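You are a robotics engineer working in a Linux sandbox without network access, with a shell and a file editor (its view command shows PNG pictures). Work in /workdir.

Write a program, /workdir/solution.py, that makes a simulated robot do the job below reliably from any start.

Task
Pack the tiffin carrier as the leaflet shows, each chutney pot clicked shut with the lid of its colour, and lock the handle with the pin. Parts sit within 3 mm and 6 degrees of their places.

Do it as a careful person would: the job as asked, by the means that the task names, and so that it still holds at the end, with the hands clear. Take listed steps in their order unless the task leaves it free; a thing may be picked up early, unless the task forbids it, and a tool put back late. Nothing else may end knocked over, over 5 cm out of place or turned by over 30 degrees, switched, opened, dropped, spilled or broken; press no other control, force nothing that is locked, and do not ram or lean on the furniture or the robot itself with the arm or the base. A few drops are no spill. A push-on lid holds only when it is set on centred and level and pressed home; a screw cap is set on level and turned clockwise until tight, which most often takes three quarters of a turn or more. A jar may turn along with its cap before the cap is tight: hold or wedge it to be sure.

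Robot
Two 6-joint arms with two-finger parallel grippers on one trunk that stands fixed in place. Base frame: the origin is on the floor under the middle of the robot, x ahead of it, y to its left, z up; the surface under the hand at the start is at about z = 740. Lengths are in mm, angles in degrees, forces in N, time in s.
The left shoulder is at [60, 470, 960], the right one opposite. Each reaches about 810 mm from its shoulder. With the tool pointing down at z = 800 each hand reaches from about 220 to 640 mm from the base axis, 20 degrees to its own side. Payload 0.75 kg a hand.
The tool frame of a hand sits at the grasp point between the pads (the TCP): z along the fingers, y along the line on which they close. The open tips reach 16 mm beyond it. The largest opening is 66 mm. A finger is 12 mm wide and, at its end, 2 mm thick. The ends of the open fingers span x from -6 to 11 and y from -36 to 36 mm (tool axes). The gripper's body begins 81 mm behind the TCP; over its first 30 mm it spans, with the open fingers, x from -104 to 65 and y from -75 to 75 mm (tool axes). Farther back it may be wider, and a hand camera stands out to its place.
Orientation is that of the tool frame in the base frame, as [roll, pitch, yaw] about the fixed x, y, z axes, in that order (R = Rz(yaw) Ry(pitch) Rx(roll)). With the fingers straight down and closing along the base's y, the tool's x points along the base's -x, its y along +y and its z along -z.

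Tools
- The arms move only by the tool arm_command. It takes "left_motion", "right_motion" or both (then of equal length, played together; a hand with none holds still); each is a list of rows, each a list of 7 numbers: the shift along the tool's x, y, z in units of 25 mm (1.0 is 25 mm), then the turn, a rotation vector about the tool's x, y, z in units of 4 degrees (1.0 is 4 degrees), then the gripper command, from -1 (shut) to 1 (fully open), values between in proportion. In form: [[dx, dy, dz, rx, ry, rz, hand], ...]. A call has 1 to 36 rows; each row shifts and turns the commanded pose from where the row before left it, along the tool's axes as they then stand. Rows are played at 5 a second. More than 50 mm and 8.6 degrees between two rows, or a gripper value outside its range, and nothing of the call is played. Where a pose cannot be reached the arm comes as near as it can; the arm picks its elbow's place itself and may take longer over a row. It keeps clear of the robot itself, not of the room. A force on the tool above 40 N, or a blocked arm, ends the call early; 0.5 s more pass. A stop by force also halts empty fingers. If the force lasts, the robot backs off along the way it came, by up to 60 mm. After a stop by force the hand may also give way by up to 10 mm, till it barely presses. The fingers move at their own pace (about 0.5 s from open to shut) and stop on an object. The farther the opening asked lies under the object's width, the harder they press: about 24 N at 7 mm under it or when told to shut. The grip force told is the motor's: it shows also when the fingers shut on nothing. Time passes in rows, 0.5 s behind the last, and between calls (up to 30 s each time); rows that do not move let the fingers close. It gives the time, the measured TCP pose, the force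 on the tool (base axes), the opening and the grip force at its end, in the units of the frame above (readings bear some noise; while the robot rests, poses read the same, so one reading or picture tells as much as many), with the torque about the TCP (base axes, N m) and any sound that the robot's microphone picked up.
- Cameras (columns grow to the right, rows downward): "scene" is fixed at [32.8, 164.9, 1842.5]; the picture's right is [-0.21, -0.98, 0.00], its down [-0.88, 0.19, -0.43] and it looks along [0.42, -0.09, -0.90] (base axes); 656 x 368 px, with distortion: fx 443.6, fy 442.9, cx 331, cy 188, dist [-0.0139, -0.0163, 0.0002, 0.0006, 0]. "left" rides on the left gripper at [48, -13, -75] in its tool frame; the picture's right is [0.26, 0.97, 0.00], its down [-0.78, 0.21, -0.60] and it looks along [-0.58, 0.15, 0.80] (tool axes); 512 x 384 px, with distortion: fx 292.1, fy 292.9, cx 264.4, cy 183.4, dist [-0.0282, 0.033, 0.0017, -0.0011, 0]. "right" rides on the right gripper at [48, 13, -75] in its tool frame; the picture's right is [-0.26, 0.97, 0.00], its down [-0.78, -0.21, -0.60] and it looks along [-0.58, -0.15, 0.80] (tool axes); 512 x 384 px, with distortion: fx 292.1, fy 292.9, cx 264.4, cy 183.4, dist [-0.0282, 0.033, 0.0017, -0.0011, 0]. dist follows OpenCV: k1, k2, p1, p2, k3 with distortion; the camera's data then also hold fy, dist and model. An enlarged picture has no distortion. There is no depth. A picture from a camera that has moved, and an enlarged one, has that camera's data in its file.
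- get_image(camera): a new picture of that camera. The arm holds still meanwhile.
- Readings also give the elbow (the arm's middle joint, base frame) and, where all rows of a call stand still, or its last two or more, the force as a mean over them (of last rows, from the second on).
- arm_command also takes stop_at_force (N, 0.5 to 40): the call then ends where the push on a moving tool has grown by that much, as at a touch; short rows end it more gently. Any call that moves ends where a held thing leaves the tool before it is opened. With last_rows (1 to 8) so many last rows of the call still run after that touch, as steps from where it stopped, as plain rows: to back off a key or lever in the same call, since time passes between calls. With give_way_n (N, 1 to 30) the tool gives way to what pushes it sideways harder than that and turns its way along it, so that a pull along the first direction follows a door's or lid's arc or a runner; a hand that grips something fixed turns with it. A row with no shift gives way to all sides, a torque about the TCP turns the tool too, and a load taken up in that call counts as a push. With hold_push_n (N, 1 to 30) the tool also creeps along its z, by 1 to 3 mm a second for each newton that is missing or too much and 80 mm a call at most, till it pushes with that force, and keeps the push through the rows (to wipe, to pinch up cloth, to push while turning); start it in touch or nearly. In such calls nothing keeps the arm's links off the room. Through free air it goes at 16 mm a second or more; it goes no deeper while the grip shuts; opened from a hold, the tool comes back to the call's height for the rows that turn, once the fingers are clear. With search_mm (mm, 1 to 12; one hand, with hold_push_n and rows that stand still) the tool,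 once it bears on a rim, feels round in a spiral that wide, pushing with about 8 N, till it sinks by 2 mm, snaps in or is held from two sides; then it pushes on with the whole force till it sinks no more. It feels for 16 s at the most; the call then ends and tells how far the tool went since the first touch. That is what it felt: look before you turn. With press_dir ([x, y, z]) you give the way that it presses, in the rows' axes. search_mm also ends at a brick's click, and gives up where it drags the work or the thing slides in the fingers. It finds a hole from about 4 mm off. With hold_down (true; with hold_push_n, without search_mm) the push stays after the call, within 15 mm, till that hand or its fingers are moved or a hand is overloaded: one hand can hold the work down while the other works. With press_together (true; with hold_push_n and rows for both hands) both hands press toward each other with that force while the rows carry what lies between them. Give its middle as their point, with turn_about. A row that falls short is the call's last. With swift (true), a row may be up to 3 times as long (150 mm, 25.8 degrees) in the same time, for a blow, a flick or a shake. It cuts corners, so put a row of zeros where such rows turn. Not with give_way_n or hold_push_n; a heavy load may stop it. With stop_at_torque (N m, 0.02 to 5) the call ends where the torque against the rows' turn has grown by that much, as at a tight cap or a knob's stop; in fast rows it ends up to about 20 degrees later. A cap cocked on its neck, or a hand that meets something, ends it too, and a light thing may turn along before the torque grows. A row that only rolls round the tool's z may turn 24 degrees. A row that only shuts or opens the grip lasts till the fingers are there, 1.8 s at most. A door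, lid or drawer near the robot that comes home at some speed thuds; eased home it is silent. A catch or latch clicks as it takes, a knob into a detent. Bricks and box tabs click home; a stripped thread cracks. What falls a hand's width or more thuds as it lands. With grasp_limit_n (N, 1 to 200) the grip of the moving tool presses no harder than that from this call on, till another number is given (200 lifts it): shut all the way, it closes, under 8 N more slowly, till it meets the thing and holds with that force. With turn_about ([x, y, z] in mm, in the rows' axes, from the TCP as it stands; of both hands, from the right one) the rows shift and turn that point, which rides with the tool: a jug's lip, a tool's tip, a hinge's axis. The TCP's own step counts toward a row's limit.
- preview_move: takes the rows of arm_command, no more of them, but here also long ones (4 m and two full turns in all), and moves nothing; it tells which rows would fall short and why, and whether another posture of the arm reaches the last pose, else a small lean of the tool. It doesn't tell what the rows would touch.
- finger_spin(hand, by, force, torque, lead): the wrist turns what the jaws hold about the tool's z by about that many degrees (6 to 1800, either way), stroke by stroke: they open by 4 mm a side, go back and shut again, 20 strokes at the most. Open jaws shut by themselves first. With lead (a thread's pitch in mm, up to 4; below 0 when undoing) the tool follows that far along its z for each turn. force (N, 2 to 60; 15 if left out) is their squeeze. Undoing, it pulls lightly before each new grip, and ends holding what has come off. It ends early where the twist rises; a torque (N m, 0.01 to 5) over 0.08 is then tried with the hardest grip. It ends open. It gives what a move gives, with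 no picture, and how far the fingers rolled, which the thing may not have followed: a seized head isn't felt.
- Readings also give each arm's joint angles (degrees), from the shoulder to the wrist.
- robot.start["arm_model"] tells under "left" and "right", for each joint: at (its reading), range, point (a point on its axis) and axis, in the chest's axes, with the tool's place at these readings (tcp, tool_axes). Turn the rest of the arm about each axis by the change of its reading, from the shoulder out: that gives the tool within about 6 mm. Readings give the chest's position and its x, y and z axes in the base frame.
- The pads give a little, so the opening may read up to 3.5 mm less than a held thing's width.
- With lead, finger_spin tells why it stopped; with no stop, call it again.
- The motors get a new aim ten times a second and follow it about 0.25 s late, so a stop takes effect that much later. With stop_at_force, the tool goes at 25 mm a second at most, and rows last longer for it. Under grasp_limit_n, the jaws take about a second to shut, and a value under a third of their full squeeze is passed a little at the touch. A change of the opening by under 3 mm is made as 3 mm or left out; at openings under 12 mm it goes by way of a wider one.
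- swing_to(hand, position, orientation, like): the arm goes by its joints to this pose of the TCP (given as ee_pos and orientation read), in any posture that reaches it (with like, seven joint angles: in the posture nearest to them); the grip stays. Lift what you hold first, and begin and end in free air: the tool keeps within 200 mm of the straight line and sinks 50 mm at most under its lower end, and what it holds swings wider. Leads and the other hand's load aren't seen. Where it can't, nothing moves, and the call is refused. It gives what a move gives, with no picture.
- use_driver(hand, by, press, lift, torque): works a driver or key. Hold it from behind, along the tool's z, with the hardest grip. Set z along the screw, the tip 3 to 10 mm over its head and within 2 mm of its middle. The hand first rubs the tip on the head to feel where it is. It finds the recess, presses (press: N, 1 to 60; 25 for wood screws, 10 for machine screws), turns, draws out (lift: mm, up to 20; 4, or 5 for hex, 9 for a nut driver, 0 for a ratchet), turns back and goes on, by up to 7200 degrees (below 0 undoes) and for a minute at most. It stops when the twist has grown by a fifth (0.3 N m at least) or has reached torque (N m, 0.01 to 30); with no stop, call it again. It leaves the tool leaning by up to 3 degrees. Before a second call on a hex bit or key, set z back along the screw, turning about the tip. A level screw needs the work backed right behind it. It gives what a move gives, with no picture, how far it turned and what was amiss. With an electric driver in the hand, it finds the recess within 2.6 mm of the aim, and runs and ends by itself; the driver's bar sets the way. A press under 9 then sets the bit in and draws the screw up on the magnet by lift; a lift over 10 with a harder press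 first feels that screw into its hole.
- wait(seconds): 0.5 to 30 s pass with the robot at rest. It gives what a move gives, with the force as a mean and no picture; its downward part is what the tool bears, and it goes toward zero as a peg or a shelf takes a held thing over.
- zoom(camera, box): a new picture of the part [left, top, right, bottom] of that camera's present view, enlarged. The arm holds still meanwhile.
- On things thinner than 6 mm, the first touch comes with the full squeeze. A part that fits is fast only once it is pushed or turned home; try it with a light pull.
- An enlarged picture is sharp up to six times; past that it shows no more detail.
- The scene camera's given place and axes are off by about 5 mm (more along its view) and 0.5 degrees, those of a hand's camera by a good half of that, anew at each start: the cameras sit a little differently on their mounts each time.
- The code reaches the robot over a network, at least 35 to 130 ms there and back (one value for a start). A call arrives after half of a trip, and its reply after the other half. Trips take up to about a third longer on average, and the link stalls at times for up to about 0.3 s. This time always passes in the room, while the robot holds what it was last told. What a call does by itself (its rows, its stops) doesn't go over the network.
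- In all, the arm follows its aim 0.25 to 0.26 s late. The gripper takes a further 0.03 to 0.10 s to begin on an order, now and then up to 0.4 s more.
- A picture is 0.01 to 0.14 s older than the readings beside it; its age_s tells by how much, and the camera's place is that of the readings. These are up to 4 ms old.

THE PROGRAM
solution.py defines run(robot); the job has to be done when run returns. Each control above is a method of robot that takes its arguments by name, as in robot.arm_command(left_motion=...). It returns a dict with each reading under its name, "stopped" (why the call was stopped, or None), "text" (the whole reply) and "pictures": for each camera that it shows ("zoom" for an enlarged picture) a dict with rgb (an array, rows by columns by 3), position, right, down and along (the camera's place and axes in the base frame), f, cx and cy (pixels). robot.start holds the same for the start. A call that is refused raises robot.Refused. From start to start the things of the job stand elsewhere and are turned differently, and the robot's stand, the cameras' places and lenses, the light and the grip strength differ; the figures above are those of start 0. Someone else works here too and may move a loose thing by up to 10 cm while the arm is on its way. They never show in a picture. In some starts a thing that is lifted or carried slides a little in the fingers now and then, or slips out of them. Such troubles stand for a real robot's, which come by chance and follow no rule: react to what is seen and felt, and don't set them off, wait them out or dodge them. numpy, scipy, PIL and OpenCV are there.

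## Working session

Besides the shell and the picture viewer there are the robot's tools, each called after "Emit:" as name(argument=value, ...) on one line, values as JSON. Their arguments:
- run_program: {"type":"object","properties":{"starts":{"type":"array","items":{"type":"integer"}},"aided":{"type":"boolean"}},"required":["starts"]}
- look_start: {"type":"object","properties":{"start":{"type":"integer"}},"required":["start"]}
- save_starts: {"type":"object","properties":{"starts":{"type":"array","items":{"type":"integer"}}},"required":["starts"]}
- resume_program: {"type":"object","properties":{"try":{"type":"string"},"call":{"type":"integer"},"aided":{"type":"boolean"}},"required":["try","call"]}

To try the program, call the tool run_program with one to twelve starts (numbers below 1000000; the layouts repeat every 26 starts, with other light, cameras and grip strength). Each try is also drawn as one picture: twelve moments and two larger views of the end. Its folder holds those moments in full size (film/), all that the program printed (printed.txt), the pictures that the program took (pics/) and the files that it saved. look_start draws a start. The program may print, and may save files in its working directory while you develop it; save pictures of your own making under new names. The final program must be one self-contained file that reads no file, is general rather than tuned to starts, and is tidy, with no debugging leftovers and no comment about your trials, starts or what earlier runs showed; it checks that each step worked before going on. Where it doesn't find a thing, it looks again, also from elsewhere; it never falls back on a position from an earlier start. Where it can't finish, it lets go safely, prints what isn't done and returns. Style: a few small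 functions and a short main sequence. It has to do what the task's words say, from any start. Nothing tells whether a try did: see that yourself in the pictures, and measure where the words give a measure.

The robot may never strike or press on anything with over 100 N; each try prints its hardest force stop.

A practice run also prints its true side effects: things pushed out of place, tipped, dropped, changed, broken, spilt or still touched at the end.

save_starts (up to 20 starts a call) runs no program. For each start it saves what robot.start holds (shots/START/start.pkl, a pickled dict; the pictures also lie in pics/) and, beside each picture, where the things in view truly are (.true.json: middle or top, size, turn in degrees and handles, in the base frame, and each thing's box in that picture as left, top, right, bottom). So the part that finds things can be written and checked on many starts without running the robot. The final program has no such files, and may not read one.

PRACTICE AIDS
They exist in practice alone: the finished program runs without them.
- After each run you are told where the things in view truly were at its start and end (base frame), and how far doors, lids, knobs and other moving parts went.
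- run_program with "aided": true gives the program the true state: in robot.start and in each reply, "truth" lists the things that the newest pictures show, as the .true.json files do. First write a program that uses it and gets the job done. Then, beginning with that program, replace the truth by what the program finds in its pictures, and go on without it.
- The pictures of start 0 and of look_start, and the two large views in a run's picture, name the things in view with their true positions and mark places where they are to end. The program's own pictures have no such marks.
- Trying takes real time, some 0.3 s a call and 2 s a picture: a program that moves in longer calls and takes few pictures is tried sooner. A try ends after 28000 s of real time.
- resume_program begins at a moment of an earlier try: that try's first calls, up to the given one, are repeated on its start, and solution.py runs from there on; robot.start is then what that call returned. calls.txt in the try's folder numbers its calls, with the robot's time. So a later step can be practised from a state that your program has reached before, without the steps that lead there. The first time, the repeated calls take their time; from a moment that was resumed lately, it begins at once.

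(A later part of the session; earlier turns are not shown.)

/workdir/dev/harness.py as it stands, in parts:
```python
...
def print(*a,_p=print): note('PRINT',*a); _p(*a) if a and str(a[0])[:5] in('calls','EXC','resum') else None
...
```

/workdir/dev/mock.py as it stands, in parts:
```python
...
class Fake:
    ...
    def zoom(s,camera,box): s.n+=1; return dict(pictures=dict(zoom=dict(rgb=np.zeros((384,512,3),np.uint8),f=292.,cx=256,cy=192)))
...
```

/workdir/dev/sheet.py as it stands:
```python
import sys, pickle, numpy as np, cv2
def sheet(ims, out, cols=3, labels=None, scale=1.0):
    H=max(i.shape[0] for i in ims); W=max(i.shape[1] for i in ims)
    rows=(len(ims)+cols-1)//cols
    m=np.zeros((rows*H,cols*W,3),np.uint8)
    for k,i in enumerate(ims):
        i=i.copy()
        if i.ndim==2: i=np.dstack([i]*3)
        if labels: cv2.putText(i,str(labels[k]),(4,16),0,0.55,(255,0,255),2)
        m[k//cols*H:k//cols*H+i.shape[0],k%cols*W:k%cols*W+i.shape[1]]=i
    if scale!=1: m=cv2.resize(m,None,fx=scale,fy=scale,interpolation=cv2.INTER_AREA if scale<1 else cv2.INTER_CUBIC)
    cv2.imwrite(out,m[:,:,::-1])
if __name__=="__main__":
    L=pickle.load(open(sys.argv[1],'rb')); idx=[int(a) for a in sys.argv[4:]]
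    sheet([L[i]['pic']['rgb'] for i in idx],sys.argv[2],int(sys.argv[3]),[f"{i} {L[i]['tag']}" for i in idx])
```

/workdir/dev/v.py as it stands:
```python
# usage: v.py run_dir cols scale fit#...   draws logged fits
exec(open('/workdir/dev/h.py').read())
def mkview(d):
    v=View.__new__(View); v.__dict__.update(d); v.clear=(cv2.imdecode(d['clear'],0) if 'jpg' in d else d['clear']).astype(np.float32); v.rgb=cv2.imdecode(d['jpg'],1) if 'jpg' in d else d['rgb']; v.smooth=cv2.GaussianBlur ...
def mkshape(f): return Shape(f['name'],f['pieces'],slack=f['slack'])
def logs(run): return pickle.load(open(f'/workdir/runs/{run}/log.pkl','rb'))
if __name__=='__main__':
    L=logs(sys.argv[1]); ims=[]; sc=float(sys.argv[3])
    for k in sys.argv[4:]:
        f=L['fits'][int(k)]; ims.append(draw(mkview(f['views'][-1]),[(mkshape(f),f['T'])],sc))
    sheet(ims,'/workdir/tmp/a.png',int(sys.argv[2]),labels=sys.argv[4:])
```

```bash
cd /workdir; cat src/h_look.py src/i_hand.py
```

```text
# ---------------------------------------------------------------- looking

def tour(world, arm):
    """Pictures of the table from all round, taken by this arm; each tour goes a little otherwise."""
    views, swerve = [], next(world.swerves) * np.array([1, 0, 0, 0, 0, 2])
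    for q in SURVEY:
        arm.travel(arm.mirrored(q + swerve))
        views.append(arm.look())
    arm.travel(arm.mirrored(PARK))
    return views


def survey(world):
    """Calibrates the arms, finds the kit and maps the rest."""
    for arm in world.arms:
        arm.resync()
    world.helper.travel(world.helper.mirrored(PARK))
    for _ in range(3):
        views = tour(world, world.packer) + tour(world, world.helper)
        pairs = match_features(views)
        calibrate(world.arms, views, lambda _: epipolar_misses(views, pairs), [24, 16, 12, 8, 6, 4, 3, 2, 1.5, 1, .7, .5, .5])
        identify(world, views)
        if world.carrier.pose is not None:
            refine(world, views, pairs)
            identify(world, views)
            return map_clutter(world, views)
    raise Trouble("the carrier is not in sight")


def park(world, arm):
    if abs(arm.wish - arm.mirrored(PARK)).max() > 1:
        route(world, arm, arm.mirrored(PARK))


def look_at(world, arm, point, distance, slant=Z):
    """A view of this point, taken with the empty hand."""
    route(world, arm, vantage(world, arm, point, distance, slant))
    arm.set_jaws(WIDEST)
    return arm.look()


def past_load(view):
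    """The view with what the hand holds marked as hiding the rest."""
    arm, past = view.arm, copy.copy(view)
    shape = arm.load.shape.rough
    past.cover(carry(arm.tool(view.q) @ arm.hold, shape.hull if shape is TIN else shape.corners), 2.0)
    return past


def into_tin(world, view):
    """The view of what is inside the uppermost tin."""
    return view.through(carry(world.top().pose, disc(RIM - 3, RIM_HEIGHT)))


def far_apart(A, B, mm, degrees):
    return np.linalg.norm((A - B)[:3, 3]) > mm or np.linalg.norm(twist(inv(A) @ B)) > degrees


def sight(view, thing):
    """Corrects where a loose thing lies by this view; raises Trouble if it is not about where it was."""
    shape = thing.shape
    pose, share = fit([view], shape, thing.pose, np.minimum(shape.freedom, [6, 6, 1.5, 0, 2, 5]), reach=6.0)
    if not convincing(shape, share) or far_apart(thing.pose, pose, 9, 10):
        raise Trouble(f"the {thing.name} is not where it was")
    thing.pose = pose


def sight_stack(world, view, doubt):
    """Corrects where the carrier stands, within about this doubt; raises Trouble if the view shows it gone."""
    top, shape = world.top(), world.top().shape
    pose, share = fit([view], shape, top.pose, [doubt, doubt, 1, 0, 0, doubt / 2 * bool(shape.period)], reach=2 * doubt + 1)
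    if convincing(shape, share):
        world.move_stack(top, pose)
    elif share < 0.2 and len(edge_marks(view, shape, top.pose, 1.0)) > 25:
        raise Trouble("the carrier is not where it was")


def sight_posts(world, view):
    """Corrects, by a view from above, how the uprights stand to what is stacked between them."""
    pose, share = fit([view], POSTS, world.carrier.pose, [0.3, 1.5, 0, 0, 0, 0.7], reach=2.2)
    if share > 0.55:
        world.carrier.pose = pose


def sight_load(arm, view, fresh=False):
    """Corrects how the load sits in the fingers by this view; raises Trouble if it is gone or far askew.

    Unless the grip is fresh, what was measured before stands till a view clearly shows something else.
    """
    tool, thing, shape = arm.tool(view.q), arm.load, arm.load.shape
    if not arm.holding():
        raise Trouble(f"the {thing.name} is not in the hand")
    if shape in (ROLL, LADDOO):
        shape = shape.squashed(inv(arm.hold) @ np.diag([1, np.clip(arm.opening / arm.plan.grip.width, 0.7, 1), 1, 1]) @ arm.hold)
    elif shape in (LID, HANDLE, PIN) and not fresh:
        shape = shape.plain()
    pads, kept = tool @ shift([2, 0, 14]), tool @ arm.hold
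    fitted = lambda slid: fit([view], shape, nudge(kept, slid, pads), [2, 1, 2, 3, 6, 2], pads, reach=6.0)
    options = [fitted(np.zeros(6)), (kept, support([view], shape, kept) + (0 if fresh else 0.1))]
    if not convincing(shape, max(share for _, share in options) - 0.2):
        for x, z, pitch in itertools.product((-5, 0, 5), (0, 5), (-20, -10, 0, 10, 20)):
            T, share = fitted(np.array([x, 0, z, 0, pitch, 0]))
            options += [(T, share - 0.15)] * int(convincing(shape, share - 0.15))
    T, share = max(options, key=lambda pair: pair[1])
    if not convincing(shape, share + 0.12):
        raise Trouble(f"the {thing.name} sits badly in the hand")
    thing.pose, arm.hold = T, inv(tool) @ T


def look_round(world, point):
    """Views of this point from above and from two sides, by the arm that is nearer to it."""
    arm, other = sorted(world.arms, key=lambda arm: np.linalg.norm(arm.shoulder - point))
    park(world, other)
    inward = unit((arm.shoulder - point) * [1, 1, 0])
    return [look_at(world, arm, point, 300, Z + 0.2 * inward + side * np.cross(Z, inward)) for side in (0.35, 0, -0.35)]


def look_all_over(world):
    views = []
    for arm in world.arms:
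        park(world, arm)
    for arm in world.arms:
        arm.set_jaws(WIDEST)
        views += tour(world, arm)
    return views


def find_carrier(world):
    """Looks for the carrier where it was, and then all over the table."""
    top = world.top()
    shape = BASE if top is world.carrier else top.shape
    loose = [thing.pose[:3, 3] for thing in world.things if not thing.packed and thing.pose is not None and not inside(world, thing.pose)]
    for look in (lambda: look_round(world, carry(top.pose, shape.middle)), lambda: look_all_over(world)):
        views = look()
        pose, share = fit(views_of(views, shape, top.pose), top.shape, top.pose, [5, 5, 1, 0, 0, 4 * bool(top.shape.period)])
        if convincing(shape, share) and not far_apart(top.pose, pose, 4, 3):
            return world.move_stack(top, pose)
        for T in [pose] if convincing(shape, share) else candidates(views, shape, 1, loose, z=top.pose[2, 3]):
            if not shape.period:
                T = upright(T[:3, 3], yaw_of(turn_to_posts(views, upright([*T[:2, 3], TABLE])) @ inv(world.carrier.pose) @ top.pose))
            return world.move_stack(top, min(T, T @ turn(Z * 180), key=lambda P: np.linalg.norm(twist(inv(top.pose) @ P))))
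    raise Trouble("the carrier is not in sight")


def find_in_carrier(world, thing, views, last):
    """The pose of a thing that lies in or on the carrier, if these views show it there."""
    shape, top = thing.shape, world.top()
    settled = lambda T: fit(views, shape.plain() if shape in (HANDLE, PIN) else shape, T, [3, 3, 4, 6, 6, 6], reach=5.0)
    others = [carry(one.pose, one.shape.middle) for one in world.things[7:] if one.packed and one.pose[2, 3] > top.pose[2, 3]]
    options = [settled(last)] if last is not None and inside(world, last) else []
    floor = TIN_FLOOR + shape.rest if shape.small else SEAT if top is world.carrier else PITCH
    for height in () if shape in (HANDLE, PIN) else (floor, floor + 12, floor + 24):
        area = top.pose[:2, 3] - 50, top.pose[:2, 3] + 50
        options += [settled(T) for T in candidates(views, shape, 1, others * shape.small, area, top.pose[2, 3] + height)]
    fresh = [(T, share) for T, share in options if convincing(shape, share - 0.1) and T[2, 3] > top.pose[2, 3] + 1
             and all(np.linalg.norm(carry(T, shape.middle) - other) > 10 for other in others)]
    return max(fresh, key=lambda pair: pair[1])[0] if fresh else None


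def find_again(world, thing):
    """Looks for a loose thing about where it was last, in the carrier, and then all over the table."""
    last, thing.pose = thing.pose, None
    if last is not None and not inside(world, last, 110):
        identify(world, look_round(world, np.r_[last[:2, 3], TABLE]))
    if thing.pose is None:
        views = look_round(world, carry(world.top().pose, TIN.middle))
        thing.pose = find_in_carrier(world, thing, views, last)
        identify(world, views)
    if thing.pose is None:
        identify(world, look_all_over(world))


# ---------------------------------------------------------------- taking and setting down

class Target:
    """Where a part is to go: a pose in the frame of the thing that is to bear it, or else on the table."""

    def __init__(self, place, base=None):
        self.place, self.base = place, base

    def pose(self):
        return self.base.pose @ self.place if self.base else self.place


def approach(world, arm, way):
    """Takes the hand to the outer end of a way that it is to go in by."""
    route(world, arm, arm.toward(way[-1]))
    arm.resync()
    arm.settle(way[-1], 3.0, 6.0)
    arm.way = way


def withdraw(arm):
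    """Draws the hand out from wherever it is on its way in."""
    way, arm.way, arm.wish = arm.way, [], arm.q.copy()
    gone = lambda T: np.linalg.norm((T - way[0])[:3, 3])
    rest = [T for T in way if gone(T) > gone(arm.tool()) + 3]
    for stops, mm in ((rest[:1], 4.0), (rest[1:], 10.0)):
        if stops:
            arm.line(*stops, mm=mm, dither=0)


def take(world, plan, thing):
    """Takes the thing as planned, looking at it twice on the way, and lifts it."""
    arm, grip, thing.pose = plan.arm, plan.grip, plan.source
    along = lambda offsets: [shift(offset) @ thing.pose @ grip.pose for offset in offsets]
    offsets, packed = way_in(world, thing.pose, grip, plan.way), inside(world, thing.pose)
    look = lambda: sight_stack(world, arm.look(), 2.0) if packed else sight(arm.look(), thing)
    arm.jaws = WIDEST
    approach(world, arm, along(offsets))
    look()
    arm.jaws = grip.width + (4 if packed else 9)
    arm.line(*along(offsets)[-2:0:-1])
    arm.settle(along(offsets)[1], 1.2, 4.0)
    look()
    arm.way = along(offsets)
    arm.line(arm.way[0], mm=5.0)
    for _ in range(3):
        if 1.5 < abs(arm.miss()[2]) < 7:
            arm.line(shift(Z * arm.miss()[2] / 2) @ arm.way[0])
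            arm.wish = arm.toward(arm.way[0])
    if np.linalg.norm(arm.miss()) > 7:
        raise Trouble(f"something is in the way at the {thing.name}")
    arm.set_jaws(0, grip.force)
    thing.home = thing.home if packed and thing.home is not None else thing.pose
    arm.load, arm.plan, arm.hold, arm.way = thing, plan, inv(arm.tool()) @ thing.pose, along(plan.way)
    withdraw(arm)
    sight_load(arm, arm.look(), fresh=not packed or thing.shape.small)


class Placing:
    """The way by which the load in this hand goes to a target, kept up to date by looking."""

    def __init__(self, world, arm, target):
        self.world, self.arm, self.target, thing = world, arm, target, arm.load
        self.grip = copy.copy(arm.plan.grip)
        self.grip.pose, self.grip.drop = inv(arm.hold), self.grip.drop if target.base else min(self.grip.drop, 1)
        near = around(world.obstacles(thing), target.pose()[:3, 3], 350)
        _, pose, self.offsets = rate(world, arm, thing, self.grip, target.pose(), near, False, 4.0, -2.0)
        if pose is None:
            raise Trouble(f"the {thing.name} cannot be set down as it is held")
        self.variant = inv(target.pose()) @ pose
        approach(world, arm, [self.tool(offset) for offset in self.offsets])

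    def tool(self, offset=0 * Z):
        return shift(offset + Z * self.grip.drop) @ self.target.pose() @ self.variant @ inv(self.arm.hold)

    def align(self):
        """Looks at the load and, where it comes from above, at the carrier and at the pot that is to bear it."""
        view, base = self.arm.look(), self.target.base
        sight_load(self.arm, view)
        if base and self.arm.load.shape is not PIN:
            sight_stack(self.world, past_load(view), 1.5)
        if base and base.shape in POTS.values():
            pose, share = fit([into_tin(self.world, past_load(view))], base.shape, base.pose, [0.7, 0.7, 0.3, 0, 0, 0], reach=2.0)
            base.pose = pose if convincing(base.shape, share) else base.pose
        self.arm.way = [self.tool(offset) for offset in self.offsets]


def lower(arm, T, brink, play, along):
    """Lowers the load from its brink to the tool pose T; where it bears too early, it tries beside that."""
    across = np.cross(Z, along)
    for aside in (0 * along, 1.5 * along, -1.5 * along, 1.5 * across, -1.5 * across, 3 * along, -3 * along):
        arm.settle(shift(aside + Z * brink) @ T)
        for height in [brink - 15, 12, 0] if brink > 30 else [brink - 15, 0] if brink > 15 else [0]:
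            stops = [shift(aside + Z * height) @ T]
            if not height:
                stops.append(arm.tool(arm.pressing(arm.toward(stops[0]), 2.5)))
            arm.line(*stops, mm=6.0)
            if (arm.tool() - T)[2, 3] > (height + 6 if height else play):
                break
        else:
            return
        brink = brink if height else min(brink, (arm.tool() - T)[2, 3] + 8)
    raise Trouble(f"the {arm.load.name} does not go down into its place")


def release(arm, fall=0.0):
    """Lets go of the load and draws the hand back."""
    arm.set_jaws(max(arm.plan.grip.width + 4, 12))
    arm.load.pose, arm.load = shift(-Z * fall) @ arm.tool() @ arm.hold, None
    arm.way = [shift((arm.tool() - arm.way[0])[:3, 3] * [1, 1, 0]) @ T for T in arm.way]
    withdraw(arm)


def lay_down(world, arm, pose):
    """Lays the load down at this pose outside the carrier."""
    placing = Placing(world, arm, Target(pose))
    placing.align()
    arm.line(*arm.way[-2:0:-1], placing.tool(), mm=5.0)
    release(arm, placing.grip.drop)


def put(world, arm, target):
    """Sets the load into the carrier, lets go and draws back."""
    shape, placing = arm.load.shape, Placing(world, arm, target)
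    tips = world.carrier.pose[2, 3] + POST_TOP - target.pose()[2, 3]
    brink = tips - 30 if shape in TINS else tips + 7 if shape is HANDLE else 13
    placing.align()
    arm.line(*(placing.tool(offset) for offset in placing.offsets[::-1] if offset[2] > max(brink, 24) + 5),
             placing.tool(Z * max(brink, 24)))
    placing.align()
    if placing.grip.drop:
        arm.line(placing.tool(Z * 6), mm=5.0)
        arm.settle(placing.tool(), 0.8, 2.5)
    else:
        lower(arm, placing.tool(), brink, 8 if shape in CAPS.values() else 4.5, world.carrier.pose[:3, 0])
    if shape is TINS[0] and np.linalg.norm(pull := nearer(world, arm)) >= 10:
        before = arm.tool()
        arm.line(shift(pull) @ arm.tool(arm.wish), mm=3.0)
        pulled = shift((arm.tool() - before)[:3, 3] * [1, 1, 0])
        world.move_stack(world.carrier, pulled @ world.carrier.pose)
    release(arm, placing.grip.drop)


def click_shut(world, arm, cap):
    """Presses a lid home on its pot with the closed fingers, as gently as will do."""
    top, best = cap.pose @ shift(Z * 9.5), (2.5, None, None)
    near = around(world.obstacles(cap), top[:3, 3], 250)
    for lean, tilt in itertools.product(range(-30, 46, 10), range(-30, 31, 10)):
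        grip = Grip(np.eye(4), 16, lean, 0, 0, tilt)
        tips = carry(grip.pose, box([-4, 8], [0], [16]))
        grip.pose = shift(-tips[tips[:, 2] < tips[:, 2].min() + 0.1].mean(0)) @ grip.pose
        risk, pose, offsets = rate(world, arm, cap, grip, top, near, False, best[0] - 3 * grip.cost)
        best = best if pose is None else (risk + 3 * grip.cost, pose @ grip.pose, offsets)
    _, T, offsets = best
    if T is None:
        raise Trouble(f"the fingers do not reach the {cap.name}")
    arm.set_jaws(0, 10)
    approach(world, arm, [shift(offset) @ T for offset in offsets])
    arm.line(*arm.way[-2:0:-1])
    for newtons in (14, 22, 29, 35):
        arm.settle(shift(Z * 12) @ T)
        arm.line(T, mm=4.0)
        arm.press(newtons)
        if arm.snapped:
            return withdraw(arm)
    raise Trouble(f"the {cap.name} does not click shut")


def thread(arm, T, tip, ahead, stroke, lever):
    """Pushes the pin's tip from the tool pose T through the hole before it, and gives the pose at the end.

    Where the tip bears, it is drawn back and swung aside about a point that lies this lever behind it.
    """
    pivot = shift(tip - lever * ahead)
    for up, aside, _ in np.vstack([0 * Z, disc(2.5, 0, 6)[[0, 3, 1, 4, 2, 5]], disc(5, 0, 10)]):
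        swing = np.degrees(np.cross(ahead, up * Z + aside * np.cross(Z, ahead)) / lever)
        start = pivot @ turn(swing) @ inv(pivot) @ T
        arm.settle(start, 0.8, 0.8)
        arm.line(shift(stroke * ahead) @ start, mm=4.0)
        if arm.miss() @ ahead < 3.5:
            return shift(stroke * ahead) @ start
    raise Trouble("the pin does not find its hole")


def insert_pin(world, arm, target):
    """Pushes the pin through both uprights till its knob is about to touch."""
    placing = Placing(world, arm, target)
    placing.align()
    ahead, middle = target.pose()[:3, 0], target.pose()[:3, 3]
    T = thread(arm, placing.tool(-154 * ahead), middle - POST * ahead, ahead, 18, 400)
    T = shift(117 * ahead) @ T
    arm.line(T, mm=5.0)
    T = thread(arm, T, middle + POST * ahead, ahead, 18, 2 * POST)
    arm.line(shift(2 * ahead) @ T)
    arm.way = [arm.tool() @ shift(-Z * back) for back in (0, 20, 50)]
    release(arm)
```

```bash
cd /workdir; cat src/j_job.py; cat dev/e1.py dev/harness.py
```

```text
# ---------------------------------------------------------------- the job

def leaflet(world):
    """The leaflet's steps in their order: which kind of part goes where."""
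    carrier, ribbed, wells, quartered = world.things[:4]
    yield TINS[0], Target(shift(Z * SEAT), carrier)
    for y in (LANE, -LANE, 0):
        yield ROLL, Target(shift([0, y, TIN_FLOOR + ROLL.rest]), ribbed)
    yield TINS[1], Target(shift(Z * (SEAT + PITCH)), carrier)
    for colour, x in (("green", -WELL), ("green", WELL), ("red", 0)):
        yield POTS[colour], Target(shift([x, 0, TIN_FLOOR]), wells)
    for colour in ("green", "red"):
        for pot in world.of(POTS[colour]):
            yield CAPS[colour], Target(shift(Z * CAP_HEIGHT), pot)
    yield TINS[2], Target(shift(Z * (SEAT + 2 * PITCH)), carrier)
    for x, y in itertools.product((-QUARTER, QUARTER), repeat=2):
        yield LADDOO, Target(shift([x, y, TIN_FLOOR + LADDOO.rest]), quartered)
    yield LID, Target(shift(Z * (SEAT + 3 * PITCH)), carrier)
    yield HANDLE, Target(shift(Z * HANDLE_HEIGHT), carrier)
    yield PIN, Target(shift(Z * HOLE_HEIGHT), carrier)


def misfit(thing, target):
    """How far a thing is from its place: 1 is as far as is let pass."""
    shape, off = thing.shape, inv(target.pose()) @ thing.pose
    cosines = [abs(off[0, 0])] * bool(shape.period) + [off[2, 2]] * (shape not in (ROLL, LADDOO, PIN))
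    return max(np.hypot(*off[:2, 3]) / 2.6, abs(off[2, 3]) / 3.5, np.degrees(np.arccos(min([1.0, *cosines]))) / 4.5)


def inspect(world, arm, thing, target):
    """Measures from above how a part sits in the carrier; raises Trouble if it is not about in its place."""
    shape, stacked = thing.shape, thing.shape in (*TINS, LID)
    view = look_at(world, arm, carry(target.pose(), shape.middle), 240)
    if not stacked:
        sight_stack(world, view, 3.0)
    pose, share = fit([into_tin(world, view) if shape.small else view], shape.plain() if shape in (HANDLE, PIN) else shape,
                      target.pose(), [4, 4, 3, 3, 3, 3 * bool(shape.period)], reach=7.0)
    if not convincing(shape, share):
        raise Trouble(f"the {thing.name} is not to be seen in its place")
    thing.pose = pose
    if stacked and misfit(thing, target) < 2:
        world.move_stack(world.carrier, shift((pose - target.pose())[:3, 3] * [1, 1, 0]) @ world.carrier.pose)
        sight_posts(world, view)


def move(world, thing, target):
    """Makes the next move of a thing: into its place, or to a spot where it can be taken better. Gives the arm."""
    plan = plan_for(world, thing, goal := target.pose())
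    arm = plan.arm
    park(world, world.helper if arm is world.packer else world.packer)
    if thing.shape is PIN:
        sight_stack(world, look_at(world, arm, carry(world.top().pose, LID.middle), 240), 3.0)
    take(world, plan, thing)
    if plan.target is goal:
        (insert_pin if thing.shape is PIN else put)(world, arm, target)
        thing.pose = target.pose()
    else:
        lay_down(world, arm, plan.target)
        arm.set_jaws(WIDEST)
        sight(arm.look(), thing)
    return arm


def seated(world, thing, target):
    """Whether a part is in its place, a pot's lid with a click; each trouble with it widens what is let pass."""
    return misfit(thing, target) < 1 + 0.2 * thing.troubles and (world.packer.snapped or thing.shape not in CAPS.values())


def finish(world, arm, thing, target):
    """Checks a part that lies in the carrier, and clicks it shut if it is a pot's lid."""
    inspect(world, arm, thing, target)
    if thing.shape in CAPS.values() and not arm.snapped and misfit(thing, target) < 2:
        click_shut(world, arm, thing)
        inspect(world, arm, thing, target)
    if not seated(world, thing, target):
        raise Trouble(f"the {thing.name} does not sit well in its place")
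    thing.pose, thing.packed = upright([*thing.pose[:2, 3], target.pose()[2, 3]], yaw_of(thing.pose)), True


def empty_hand(world, arm):
    """Draws the hand out, and lays what it holds back where it came from, or else on a free spot."""
    for attempt in range(5):
        try:
            if arm.load and not arm.holding():
                arm.load.pose, arm.load = arm.tool() @ arm.hold, None
            withdraw(arm)
            if arm.load:
                spots = free_spots(world, arm.load, arm, attempt) if attempt > 1 else []
                lay_down(world, arm, [arm.load.home, *spots][-1])
            return
        except Trouble as why:
            print(why)


def next_part(world, shape):
    """The loose part of this kind to go on with: one that is in the carrier, else the easiest to get."""
    return min((thing for thing in world.of(shape) if not thing.packed), key=lambda thing: (
        np.inf if thing.pose is None else -1 if inside(world, thing.pose)
        else 300 * thing.troubles + np.linalg.norm(thing.pose[:3, 3] - world.packer.shoulder)))


def pack(world, shape, target):
    """Brings one part of this kind into its place; after trouble it looks again and tries anew."""
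    world.packer.snapped, lost = False, None
    for _ in range(14):
        arm, thing = world.packer, lost or next_part(world, shape)
        try:
            if lost or thing.pose is None:
                find_again(world, thing)
                if thing.pose is None or shape.small or not inside(world, thing.pose):
                    find_carrier(world)
                lost, thing = None, next_part(world, shape)
            if thing.pose is None:
                raise Trouble(f"the {thing.name} is not in sight")
            if not seated(world, thing, target):
                arm = move(world, thing, target)
            if inside(world, thing.pose):
                park(world, world.helper if arm is world.packer else world.packer)
                return finish(world, arm, thing, target)
        except Trouble as why:
            print(why)
            lost, thing.troubles = thing, thing.troubles + 1
            for arm in world.arms:
                empty_hand(world, arm)
            if thing.troubles > 5 or any(arm.load for arm in world.arms):
                break
    raise Trouble(f"the {shape.name} could not be packed")


def run(robot):
    world = World(robot)
    try:
        survey(world)
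        for shape, target in leaflet(world):
            pack(world, shape, target)
    except Trouble as why:
        print(f"Stopped: {why}. Not packed:", ", ".join(thing.name for thing in world.things if not thing.packed))
    else:
        print("The carrier is packed and its handle is locked.")
    for arm in world.arms:
        try:
            park(world, arm)
        except Trouble as why:
            print(why)
_plan_for=plan_for
def plan_for(w,th,target):
    p=_plan_for(w,th,target); G=p.grip.pose
    note('PLAN',th.name,p.arm.name,p.risk,f'l{np.degrees(np.arcsin(-G[2,0])):.0f} t{np.degrees(np.arcsin(G[2,1])):.0f} d{p.grip.drop:.0f}',th.pose[:3,3],'->',p.target[:3,3]); return p
_press=Arm.press
def press(self,n):
    T=self.tool(); _press(self,n); note('  press',n,self.snapped,(self.tool()-T)[:3,3])
Arm.press=press
_lower=lower
def lower(arm,T,brink,play,along):
    n=ROBOT.n
    try: _lower(arm,T,brink,play,along)
    finally: note('  lower calls',ROBOT.n-n,(arm.tool()-T)[:3,3])
_thread=thread
def thread(arm,*a):
    n=ROBOT.n
    try: return _thread(arm,*a)
    finally: note('  thread calls',ROBOT.n-n,[m['miss'].round(1).tolist() for m in LOG['moves'] if m['n']>n+BASE_CALL][-12:])
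_nearer=nearer
def nearer(w,a): d=_nearer(w,a); note('  nearer',d); return d
_take=take
def take(w,plan,th): _take(w,plan,th); plan.arm.resync(); checkpoint(w,'holding '+th.name)
_find_again=find_again
def find_again(w,th):
    _find_again(w,th); note('FOUND',th.name,None if th.pose is None else th.pose[:3,3],[(t['centre'],t['tilt']) for t in ROBOT.last.get('truth') or [] if tname(th) in t['name']])
def tname(th): return {'green pot':'green chutney pot','red pot':'red chutney pot','green lid':'green','red lid':'red','three-well tin':'three well'}.get(th.name,th.name)
_inspect=inspect
def inspect(w,arm,th,tg):
    n=len(LOG['fits'])
    try: _inspect(w,arm,th,tg)
    finally:
        T=ROBOT.last.get('truth') or []; C=[t for t in T if t['name']=='tiffin carrier']; tr=[]
        for t in T if C else []:
            d=carry(inv(upright([*C[0]['centre'][:2],740],C[0]['yaw']%180)),t['centre'])
            if np.linalg.norm(d-carry(inv(w.carrier.pose)@tg.pose(),th.shape.middle))<15 and tname(th) in t['name']: tr.append((d.round().tolist(),(t['yaw']-C[0]['yaw']+90)%180-90 if th.shape.period else '',t['tilt']))
        for f in LOG['fits'][n:]:
            if f['name']==th.name and th.pose is not None: off=inv(tg.pose())@th.pose; note('SEEN',th.name,off[:3,3],twist(off),f['share'],'misfit',misfit(th,tg),tr)
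def experiment(w,tag):
    if not tag: survey(w); checkpoint(w,'survey'); note('MISSING',[t.name for t in w.things if t.pose is None])
    WATCH[0]=True; done=sum(t.packed for t in w.things)-1
    for k,(shape,tg) in enumerate(leaflet(w)):
        if k<done: continue
        for a in w.arms:
            if a.load:
                th=a.load; (insert_pin if shape is PIN else put)(w,a,tg); th.pose=tg.pose(); finish(w,a,th,tg); break
        else: pack(w,shape,tg)
        w.packer.resync(); checkpoint(w,shape.name); dump()
    for a in w.arms: park(w,a)
    note('DONE',ROBOT.last.get('time_s'))

# ================================================================ DEV
import pickle, time, os
np.set_printoptions(suppress=True, precision=1, linewidth=200)
LOG=dict(fits=[],moves=[],notes=[])
class Count:
    def __init__(s,r): s.r=r; s.n=0; s.start=r.start; s.Refused=r.Refused; s.last=r.start
    def __getattr__(s,k):
        f=getattr(s.r,k)
        def g(**kw):
            s.n+=1; out=f(**kw)
            if 'time_s' in out and 'left_ee_pos' in out: s.last=out
            for l in out['text'].split('\n'):
                if any(a in l.lower() for a in ('heard',)): note('  SOUND',l[:150],[k for k in out if 'sound' in k])
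            return out
        return g
def note(*a):
    t=' '.join(f'{x:.2f}' if isinstance(x,float) else str(x) for x in a); LOG['notes'].append(f'[{ROBOT.n+BASE_CALL}] '+t)
def state(w):
    k=lambda t: None if t is None else w.things.index(t)
    return dict(cal=[a.calibration for a in w.arms],things=[(t.pose,t.packed) for t in w.things],clutter=w.clutter,ground=w.ground,homes=[t.home for t in w.things],
      arms=[dict(wish=a.wish,command=a.command,bias=a.bias,jaws=a.jaws,hold=a.hold,way=a.way,plan=None if a.plan is None else dict(source=a.plan.source,way=a.plan.way,grip=a.plan.grip.__dict__),load=k(a.load)) for a in w.arms])
def restore(w,s):
    for a,c,d in zip(w.arms,s['cal'],s['arms']):
        a.calibration=c; a.__dict__.update(d); a.load=None if d['load'] is None else w.things[d['load']]
        if d['plan']: a.plan=Plan.__new__(Plan); a.plan.__dict__.update(d['plan']); a.plan.arm=a; a.plan.grip=Grip.__new__(Grip); a.plan.grip.__dict__.update(d['plan']['grip'])
    for t,(p,k) in zip(w.things,s['things']): t.pose,t.packed=p,k
    w.clutter,w.ground=s['clutter'],s['ground']
    for t,h in zip(w.things,s.get('homes',[])): t.home=h
def checkpoint(w,tag):
    s=state(w); s['tag']=tag; s['call']=ROBOT.n+BASE_CALL; s['key']=key(ROBOT.last)
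    pickle.dump(s,open(f'ck_{ROBOT.n+BASE_CALL:04d}.pkl','wb')); note('checkpoint',tag,'t',ROBOT.last.get('time_s'))
def key(r): return np.r_[r['left_ee_pos'],r['right_ee_pos'],r['time_s']] if 'left_ee_pos' in r else np.zeros(7)
def resumed(w):
    global BASE_CALL
    if ROBOT.start['time_s']<1: return None
    import glob
    best=min(((np.abs(s['key']-key(ROBOT.start)).sum(),f) for f in sorted(glob.glob('/workdir/runs/*/ck_*.pkl'))[-1500:] for s in [pickle.load(open(f,'rb'))]),key=lambda p:p[0])
    s=pickle.load(open(best[1],'rb')); restore(w,s); BASE_CALL=s['call']; print('resumed',s['tag'],round(best[0],1)); return s['tag']
BASE_CALL=0; WATCH=[False]
def packview(w):
    if not hasattr(w,'jpg'): w.jpg=cv2.imencode('.jpg',w.rgb,[cv2.IMWRITE_JPEG_QUALITY,96,cv2.IMWRITE_JPEG_SAMPLING_FACTOR,cv2.IMWRITE_JPEG_SAMPLING_FACTOR_444])[1]
    return {k:v for k,v in w.__dict__.items() if k not in('arm','smooth','clear','rgb')}|dict(clear=cv2.imencode('.png',np.uint8(w.clear>0.5))[1],side=w.arm.side,tool=w.arm.tool(w.q))
_look=Arm.look
def look(self,*a):
    v=_look(self,*a); packview(v); return v
Arm.look=look
_fit=fit
def fit(views,shape,T,sigma=None,about=None,reach=8.0):
    out=_fit(views,shape,T,sigma,about,reach)
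    if WATCH[0] and len(views)<=3 and sigma is not None:
        LOG['fits'].append(dict(n=ROBOT.n+BASE_CALL,views=[packview(w) for w in views],name=shape.name,pieces=shape.pieces,slack=shape.slack,T0=T,T=out[0],share=out[1],sigma=sigma,about=about))
        A=T if about is None else about; d=inv(A)@out[0]@inv(T)@A
        note(f'  fit#{len(LOG["fits"])-1}',shape.name,'hand' if about is not None else '',out[1],(out[0]-T)[:3,3] if about is None else d[:3,3],twist(d))
    return out
_follow=Arm.follow
def follow(self,path,dither=0.0,**o):
    try: _follow(self,path,dither,**o)
    finally: LOG['moves'].append(dict(n=ROBOT.n+BASE_CALL,side=self.side,wish=self.wish,q=self.q,cmd=self.command,bias=self.bias,rows=len(path),dither=float(np.max(dither)),miss=self.miss(),load=self.load.name if self.load else None,force=self.reply[self.name+'_contact_force'],torque=self.reply[self.name+'_wrist_torque']))
Arm.follow=follow
_jaws=Arm.set_jaws
def set_jaws(self,opening,force=200.0):
    m=self.miss(); _jaws(self,opening,force); note('  jaws',float(opening),'->',float(self.opening),'F',float(self.reply[self.name+'_finger_force']),'miss',m,self.miss())
Arm.set_jaws=set_jaws
def truth_of(name):
    return [t for t in (ROBOT.last.get('truth') or []) if name.replace('-',' ').split()[0] in t['name']]
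def dump():
    pickle.dump(LOG,open('log.pkl','wb')); open('notes.txt','w').write('\n'.join(LOG['notes'])+'\n')
def print(*a,_p=print): note('PRINT',*a); _p(*a) if a and str(a[0])[:5] in('calls','EXC','resum') else None
def run(robot):
    global ROBOT
    ROBOT=Count(robot); w=World(ROBOT); t=time.time()
    try: experiment(w,resumed(w))
    except Exception as e:
        import traceback; print('EXC',e if isinstance(e,Trouble) else traceback.format_exc()[-500:])
    finally: dump(); print(f'calls {ROBOT.n} real {time.time()-t:.0f} cpu {time.process_time():.0f}')
```

```bash
cd /workdir; ls; ls tmp | head -60; ls runs; cat dev/h.py | head -70
```

```text
__pycache__
bak
dev
pics
runs
shots
solution.py
src
start0
tmp
a.png
b.png
c.png
m0.png
m1.png
m1.txt
mem.txt
mont.py
o1
o2
p.py
p1.txt
t.py
001_start0
003_start0
004_start0
005_start0
005_start2
005_start7
006_start0
006_start3
007_start0
007_start3
008_start0
008_start3
009_start0
010_start0
011_start0
012_start0
012_start1
012_start10
012_start11
012_start2
012_start4
012_start5
012_start8
013_start1
013_start8
014_start1
015_start1
016_start1
016_start2
016_start5
017_start0
018_start0
018_start5
019_start0
019_start1
019_start2
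019_start5
020_start1
021_start1
022_start0
022_start12
022_start2
022_start3
022_start6
022_start7
022_start8
022_start9
023_start0
023_start12
023_start2
023_start3
023_start6
023_start7
023_start8
023_start9
024_start3
# development helpers
import sys,pickle,time,glob,os; sys.path.insert(0,'/workdir/dev')
for _f in sorted(glob.glob('/workdir/src/[a-y]_*.py')): exec(compile(open(_f).read(),_f,'exec'))
from sheet import sheet
np.set_printoptions(suppress=True,precision=2,linewidth=220)
def load(path):
    D=pickle.load(open(path,'rb'))
    class R: start=D['start']
    arms={h:Arm(R,h) for h in('left','right')}; views=[]; truth={}
    for e in D['views']:
        A=arms[e['arm']]; A.q=e['q']; A.opening=e['opening']; views.append(View(A,e['pic']))
        for t in e['truth'] or []: truth[(t['name'],tuple(t['centre']))]=t
    return arms,views,list(truth.values())
def ortho(v,T,w,h,s,grid=10,img=None):
    Xg,Yg=np.meshgrid(np.arange(-w*s,w*s)/s,-np.arange(-h*s,h*s)/s); uv=v.project(carry(T,np.dstack([Xg,Yg,0*Xg]))).astype(np.float32)
    im=cv2.remap(v.rgb if img is None else img,uv[...,0],uv[...,1],cv2.INTER_CUBIC)
    return gridded(im,w,h,s,grid) if grid else im
def gridded(im,w,h,s,grid):
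    im=np.ascontiguousarray(im.astype(np.uint8)); ov=im.copy()
    for k in range(-int(w//grid),int(w//grid)+1):
        x=int(round((k*grid+w)*s)); cv2.line(ov,(x,0),(x,im.shape[0]),(0,255,255) if k else (255,0,0)); cv2.putText(im,str(k*grid),(x+1,im.shape[0]-4),0,0.35,(255,255,0))
    for k in range(-int(h//grid),int(h//grid)+1):
        y=int(round((h-k*grid)*s)); cv2.line(ov,(0,y),(im.shape[1],y),(0,255,255) if k else (255,0,0)); cv2.putText(im,str(k*grid),(1,y-2),0,0.35,(255,255,0))
    return cv2.addWeighted(im,0.7,ov,0.3,0)
def loadc(st,run='012'):
    arms,V,truth=load(f'/workdir/runs/{run}_start{st}/survey.pkl'); c,P=pickle.load(open(f'/workdir/runs/{run}_start{st}/cal.pkl','rb'))
    for a,x in zip(arms.values(),c): a.calibration=x
    for v in V: v.place()
    return arms,V,truth,P

def draw(v,things,scale=1,crop=None):
    im=cv2.resize(v.rgb,None,fx=scale,fy=scale,interpolation=cv2.INTER_CUBIC) if scale!=1 else v.rgb.copy()
    for sh,T in things:
        m=edge_marks(v,sh,T,2.0); near=2*sh.slack+max(.25,.7*v.pixel(carry(T,sh.middle)))
        for a,r in zip(v.project(carry(T,m[:,:3])),m):
            cv2.circle(im,tuple(np.round(((a+.5)*scale-.5)*16).astype(int)),16,(0,255,255) if r[8] and abs(r[7])<near else (255,0,255),-1,cv2.LINE_AA,4)
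    return im

def loadw(st,run='012'):
    D=pickle.load(open(f'/workdir/runs/{run}_start{st}/survey.pkl','rb'))
    class R: start=D['start']
    w=World(R); restore(w,pickle.load(open(f'/workdir/runs/{run}_start{st}/world.pkl','rb'))); return w
def state(w): return dict(cal=[a.calibration for a in w.arms],things=[(t.pose,t.packed) for t in w.things],clutter=w.clutter,ground=w.ground)
def restore(w,s):
    for a,c in zip(w.arms,s['cal']): a.calibration=c
    for t,(p,k) in zip(w.things,s["things"]): t.pose,t.packed=p,k or t.shape is CARRIER
    w.clutter,w.ground=s['clutter'],s['ground']
def topmap(w,s=0.5):
    im=np.full((int(760*s),int(1440*s),3),255,np.uint8); px=lambda p:(int((800-p[1])*s),int((920-p[0])*s))
    for p in w.ground: cv2.circle(im,px(p),1,(240,220,190),-1)
    O=w.obstacles()
    for p in O[np.argsort(O[:,2])]:
        c=cv2.applyColorMap(np.uint8([[np.clip((p[2]+p[3]-740)*1.3,0,255)]]),cv2.COLORMAP_JET)[0,0][::-1].tolist()
        cv2.circle(im,px(p),max(1,int(p[3]*s)),c,-1)
    return im
def use(name): exec(open(f'/workdir/dev/{name}.py').read().split('\nif __name__')[0],globals())
def loadck(run,ck=None):
    class R: start=pickle.load(open('/workdir/shots/0/start.pkl','rb'))
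    fs=sorted(glob.glob(f'/workdir/runs/{run}/ck_*.pkl')); s=pickle.load(open(fs[0] if ck is None else f'/workdir/runs/{run}/ck_{ck:04d}.pkl','rb'))
    w=World(R); restore(w,s); return w
def layout(st):
    return loadck({3:'022_start3',6:'022_start6',7:'022_start7',9:'022_start9',12:'022_start12'}[st]) if st in(3,6,7,9,12) else loadw(st) if st<13 else loadck(sorted(glob.glob(f'/workdir/runs/*_start{st}'))[0].split('/')[-1])
```

```bash
cd /workdir; ls runs/001_start0 runs/001_start0/pics | head -40; ls runs/003_start0/pics | head -20; ls runs/004_start0/pics | head; grep -il leaflet -r dev | head
```

```text
runs/001_start0:
calls.txt
film
film.png
pics
printed.txt
solution.py

runs/001_start0/pics:
000_left.json
000_left.png
000_right.json
000_right.png
000_scene.json
000_scene.png
001_zoom.json
001_zoom.png
002_zoom.json
002_zoom.png
003_zoom.json
003_zoom.png
004_zoom.json
004_zoom.png
005_zoom.json
005_zoom.png
006_zoom.json
006_zoom.png
007_zoom.json
007_zoom.png
000_left.json
000_left.png
000_right.json
000_right.png
000_scene.json
000_scene.png
034_left.json
034_left.png
035_zoom.json
035_zoom.png
036_zoom.json
036_zoom.png
037_zoom.json
037_zoom.png
000_left.json
000_left.png
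000_right.json
000_right.png
000_scene.json
000_scene.png
004_zoom.json
004_zoom.png
005_zoom.json
005_zoom.png
dev/e2.py
dev/e1.py
dev/t30.py
dev/t13.py
dev/x1.py
```

View /workdir/start0/pics/000_scene.png

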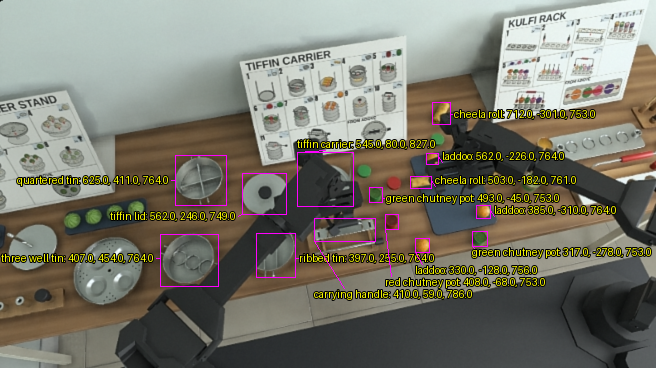

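```bash
cd /workdir; python3 -c "
import cv2,glob,numpy as np
fs=sorted(glob.glob('runs/001_start0/pics/*zoom.png'))
ims=[cv2.imread(f) for f in fs]; print([i.shape for i in ims])
ims=[cv2.resize(i,(400,int(400*i.shape[0]/i.shape[1]))) for i in ims]; h=max(i.shape[0] for i in ims)
ims=[np.pad(i,((0,h-i.shape[0]),(0,0),(0,0))) for i in ims]+[np.zeros((h,400,3),np.uint8)]
cv2.imwrite('tmp/a.png',np.vstack([np.hstack(ims[:4]),np.hstack(ims[4:8])]))"
```

```text
[(373, 656, 3), (373, 656, 3), (373, 656, 3), (373, 656, 3), (373, 656, 3), (373, 656, 3), (373, 656, 3)]
```

View /workdir/runs/001_start0/pics/001_zoom.png

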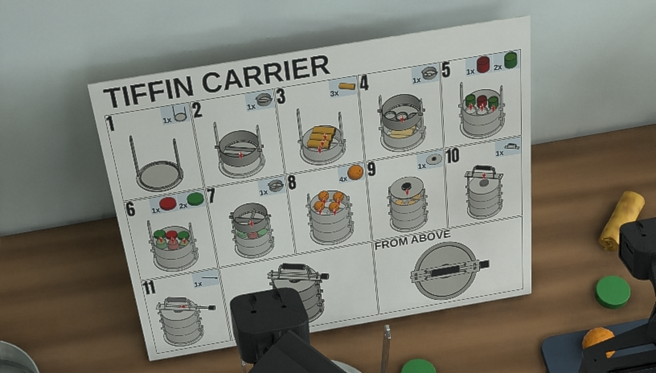

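```bash
cd /workdir; cat dev/t38.py; echo ----; cat dev/v2.py; echo ----; cat dev/t47.py; echo ---; cat dev/e2.py; echo; cat dev/t50.py
```

```text
exec(open('/workdir/dev/t36.py').read().split('\nif __name__')[0])
_l=likeness
def likeness(c,cue):
    if cue=='warm':
        L=np.log(c+4); return np.clip((L[...,0]-L[...,2]-LO)/(HI-LO),0,1)
    return _l(c,cue)
LO,HI=0.35,0.85
name=sys.argv[1]; S={'laddoo':LADDOO,'cheela roll':ROLL}[name]
W=Shape(name,[(p,'warm') for p,_ in S.pieces],slack=0.4)
ims=[];lb=[]
for k,f,tr in cases(name):
    v=mkview(f['views'][0]); T0=f['T0']
    T,s=fit([v],W,T0,f['sigma'],reach=7.0)
    T2,s2=fit([v],W,T,f['sigma'],reach=7.0)
    o=lambda T:(inv(T0)@T)[:3,3].round(1)
    print(k,tr,'old',o(f['T']),round(f['share'],2),'new',o(T),round(s,2),o(T2),round(s2,2))
    u=v.project(T[None,:3,3])[0].astype(int); h=45 if S is LADDOO else 75; ims.append(draw(v,[(W,T)],2)[max(0,2*u[1]-2*h):2*u[1]+2*h,max(0,2*u[0]-2*h):2*u[0]+2*h]); lb.append(k)
sheet(ims[:40 if S is LADDOO else 20],'/workdir/tmp/a.png',8 if S is LADDOO else 5,labels=lb)
----
# usage: v2.py cols scale run:fit[:0]...
exec(open('/workdir/dev/v.py').read().split('\nif __name__')[0])
ims=[];C={}
for k in sys.argv[3:]:
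    r,i,*z=k.split(':'); L=C.setdefault(r,None) or logs(r); C[r]=L; f=L['fits'][int(i)]
    ims.append(draw(mkview(f['views'][-1]),[(mkshape(f),f['T0' if z else 'T'])],float(sys.argv[2])))
sheet(ims,'/workdir/tmp/a.png',int(sys.argv[1]),labels=[a[4:] for a in sys.argv[3:]])
----
exec(open('/workdir/dev/v.py').read().split('\nif __name__')[0])
L=logs('024_start3'); ims=[]
for s in L['snaps'][:7]:
    v=mkview(s['views'][1]); tool=v.tool; pads=tool@shift([2,0,14]); kept=s['P']; t=time.time()
    opts=[fit([v],TIP,nudge(kept,np.array([0,0,0,0,p,0]),pads),[0,0,0,0,0.3,0.6],pads,reach=1.5) for p in np.arange(-6,6.1,0.5)]
    T,sh=max(opts,key=lambda p:p[1]); tip=lambda T:carry(inv(kept)@T,[80,0,0])-[80,0,0]
    v2=copy.copy(v); v2.cover(carry(T,PIN.corners),1.0)
    C,sc=fit([v2],HOLES,s['C'],[.7,1.5,1,0,0,.5],reach=2.2)
    print(s['tag'],tip(T),round(sh,2),np.array([x[1] for x in opts]).round(1),'|',(inv(s['C'])@C)[:3,3],twist(inv(s['C'])@C),round(sc,2),round(time.time()-t,1))
    ims.append(draw(v,[(TIP,T),(HOLES,C)],2)[200:700,350:800])
sheet(ims,'/workdir/tmp/a.png',4)
---
_plan_for=plan_for
def plan_for(w,th,target):
    p=_plan_for(w,th,target); G=p.grip.pose
    note('PLAN',th.name,p.arm.name,p.risk,f'l{np.degrees(np.arcsin(-G[2,0])):.0f} t{np.degrees(np.arcsin(G[2,1])):.0f} d{p.grip.drop:.0f}',th.pose[:3,3],'->',p.target[:3,3]); return p
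_press=Arm.press
def press(self,n):
    T=self.tool(); _press(self,n); note('  press',n,self.snapped,(self.tool()-T)[:3,3])
Arm.press=press
_lower=lower
def lower(arm,T,brink,play,along):
    n=ROBOT.n
    try: _lower(arm,T,brink,play,along)
    finally: note('  lower calls',ROBOT.n-n,(arm.tool()-T)[:3,3])
_thread=thread
def thread(arm,*a):
    n=ROBOT.n
    try: return _thread(arm,*a)
    finally: note('  thread calls',ROBOT.n-n,[m['miss'].round(1).tolist() for m in LOG['moves'] if m['n']>n+BASE_CALL][-12:])
_nearer=nearer
def nearer(w,a): d=_nearer(w,a); note('  nearer',d); return d
_take=take
def take(w,plan,th): _take(w,plan,th); plan.arm.resync(); checkpoint(w,'holding '+th.name)
_find_again=find_again
def find_again(w,th):
    _find_again(w,th); note('FOUND',th.name,None if th.pose is None else th.pose[:3,3],[(t['centre'],t['tilt']) for t in ROBOT.last.get('truth') or [] if tname(th) in t['name']])
def tname(th): return {'green pot':'green chutney pot','red pot':'red chutney pot','green lid':'green','red lid':'red','three-well tin':'three well'}.get(th.name,th.name)
_inspect=inspect
def inspect(w,arm,th,tg):
    n=len(LOG['fits'])
    try: _inspect(w,arm,th,tg)
    finally:
        T=ROBOT.last.get('truth') or []; C=[t for t in T if t['name']=='tiffin carrier']; tr=[]
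        for t in T if C else []:
            d=carry(inv(upright([*C[0]['centre'][:2],740],C[0]['yaw']%180)),t['centre'])
            if np.linalg.norm(d-carry(inv(w.carrier.pose)@tg.pose(),th.shape.middle))<15 and tname(th) in t['name']: tr.append((d.round().tolist(),(t['yaw']-C[0]['yaw']+90)%180-90 if th.shape.period else '',t['tilt']))
        for f in LOG['fits'][n:]:
            if f['name']==th.name and th.pose is not None: off=inv(tg.pose())@th.pose; note('SEEN',th.name,off[:3,3],twist(off),f['share'],'misfit',misfit(th,tg),tr)

def true_pin():
    T=ROBOT.last.get('truth') or []; C=[t for t in T if t['name']=='tiffin carrier']; P=[t for t in T if 'pin' in t['name'].split()]
    return [(t['name'][:8],t['centre'],t['yaw'],t['tilt']) for t in C+P]
def snap(w,arm,tag):
    full=arm.look(); u=full.project(carry(w.carrier.pose,[[-POST,0,HOLE_HEIGHT],[POST,0,HOLE_HEIGHT]])); k=np.argmin([np.linalg.norm(p-full.eye) for p in carry(w.carrier.pose,[[-POST,0,HOLE_HEIGHT],[POST,0,HOLE_HEIGHT]])])
    c=np.clip(u[k],[80,60],[432,324]); z=arm.look([*(c-[80,60]),*(c+[80,60])])
    LOG.setdefault('snaps',[]).append(dict(tag=tag,views=[packview(full),packview(z)],C=w.carrier.pose,H=w.things[5].pose,P=arm.tool()@arm.hold,hold=arm.hold,truth=true_pin()))
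    note('snap',tag,true_pin(),(arm.tool()@arm.hold@shift(PIN.middle))[:3,3],arm.miss())
def experiment(w,tag):
    WATCH[0]=True
    arm=[a for a in w.arms if a.load][0]; th=arm.load; target=list(leaflet(w))[-1][1]
    placing=Placing(w,arm,target); placing.align(); snap(w,arm,'far')
    ahead,middle=target.pose()[:3,0],target.pose()[:3,3]
    for aside in (0,3.5,0):
        T=shift(aside*np.cross(Z,ahead))@placing.tool(-154*ahead); arm.settle(T,.8,.8); snap(w,arm,f'start{aside}')
        arm.line(shift(18*ahead)@T,mm=4.0); snap(w,arm,f'in{aside}')
    arm.line(shift(60*ahead)@T,mm=4.0); snap(w,arm,'60')
    arm.line(shift(135*ahead)@T,mm=4.0); snap(w,arm,'135')

exec(open('/workdir/dev/v.py').read().split('\nif __name__')[0])
import re
name=sys.argv[1]
for r in sorted(glob.glob(f'/workdir/runs/{sys.argv[2] if len(sys.argv)>2 else "023"}_*')):
    L=logs(r.split('/')[-1]); plan=None
    cks=[pickle.load(open(f,'rb')) for f in sorted(glob.glob(r+'/ck_*.pkl'))]
    for l in L['notes']:
        if 'PLAN '+name in l: plan=l
        m=re.match(r'\[(\d+)\] SEEN '+name+r' (\[.*?\])',l)
        if not m or not plan: continue
        n=int(m[1]); F=[f for f in L['fits'] if f['n']<=n and f['name']==name]; f=F[-1]; H=[g for g in F if g['about'] is not None][-1]
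        S={'laddoo':LADDOO,'cheela roll':ROLL}[name]; T,s=fit([mkview(f['views'][0])],S.plain(),f['T0'],f['sigma'],reach=7.0); tg=f['T0']
        mv=[x for x in L['moves'] if x['n']<=n and x['load']==name][-1]; tool=H['views'][0]['tool']
        print(r[-2:],n,' '.join(plan.split(name)[1].split()[1:5]),'toolx',(tg[:3,:3].T@tool[:3,0]).round(1),'y',(tg[:3,:3].T@tool[:3,1]).round(1),'miss',(-tg[:3,:3].T@mv['miss']).round(1),'share',round(H['share'],2),'landed',(inv(tg)@T)[:2,3].round(1),twist(inv(tg)@T)[2].round(1)); plan=None
```

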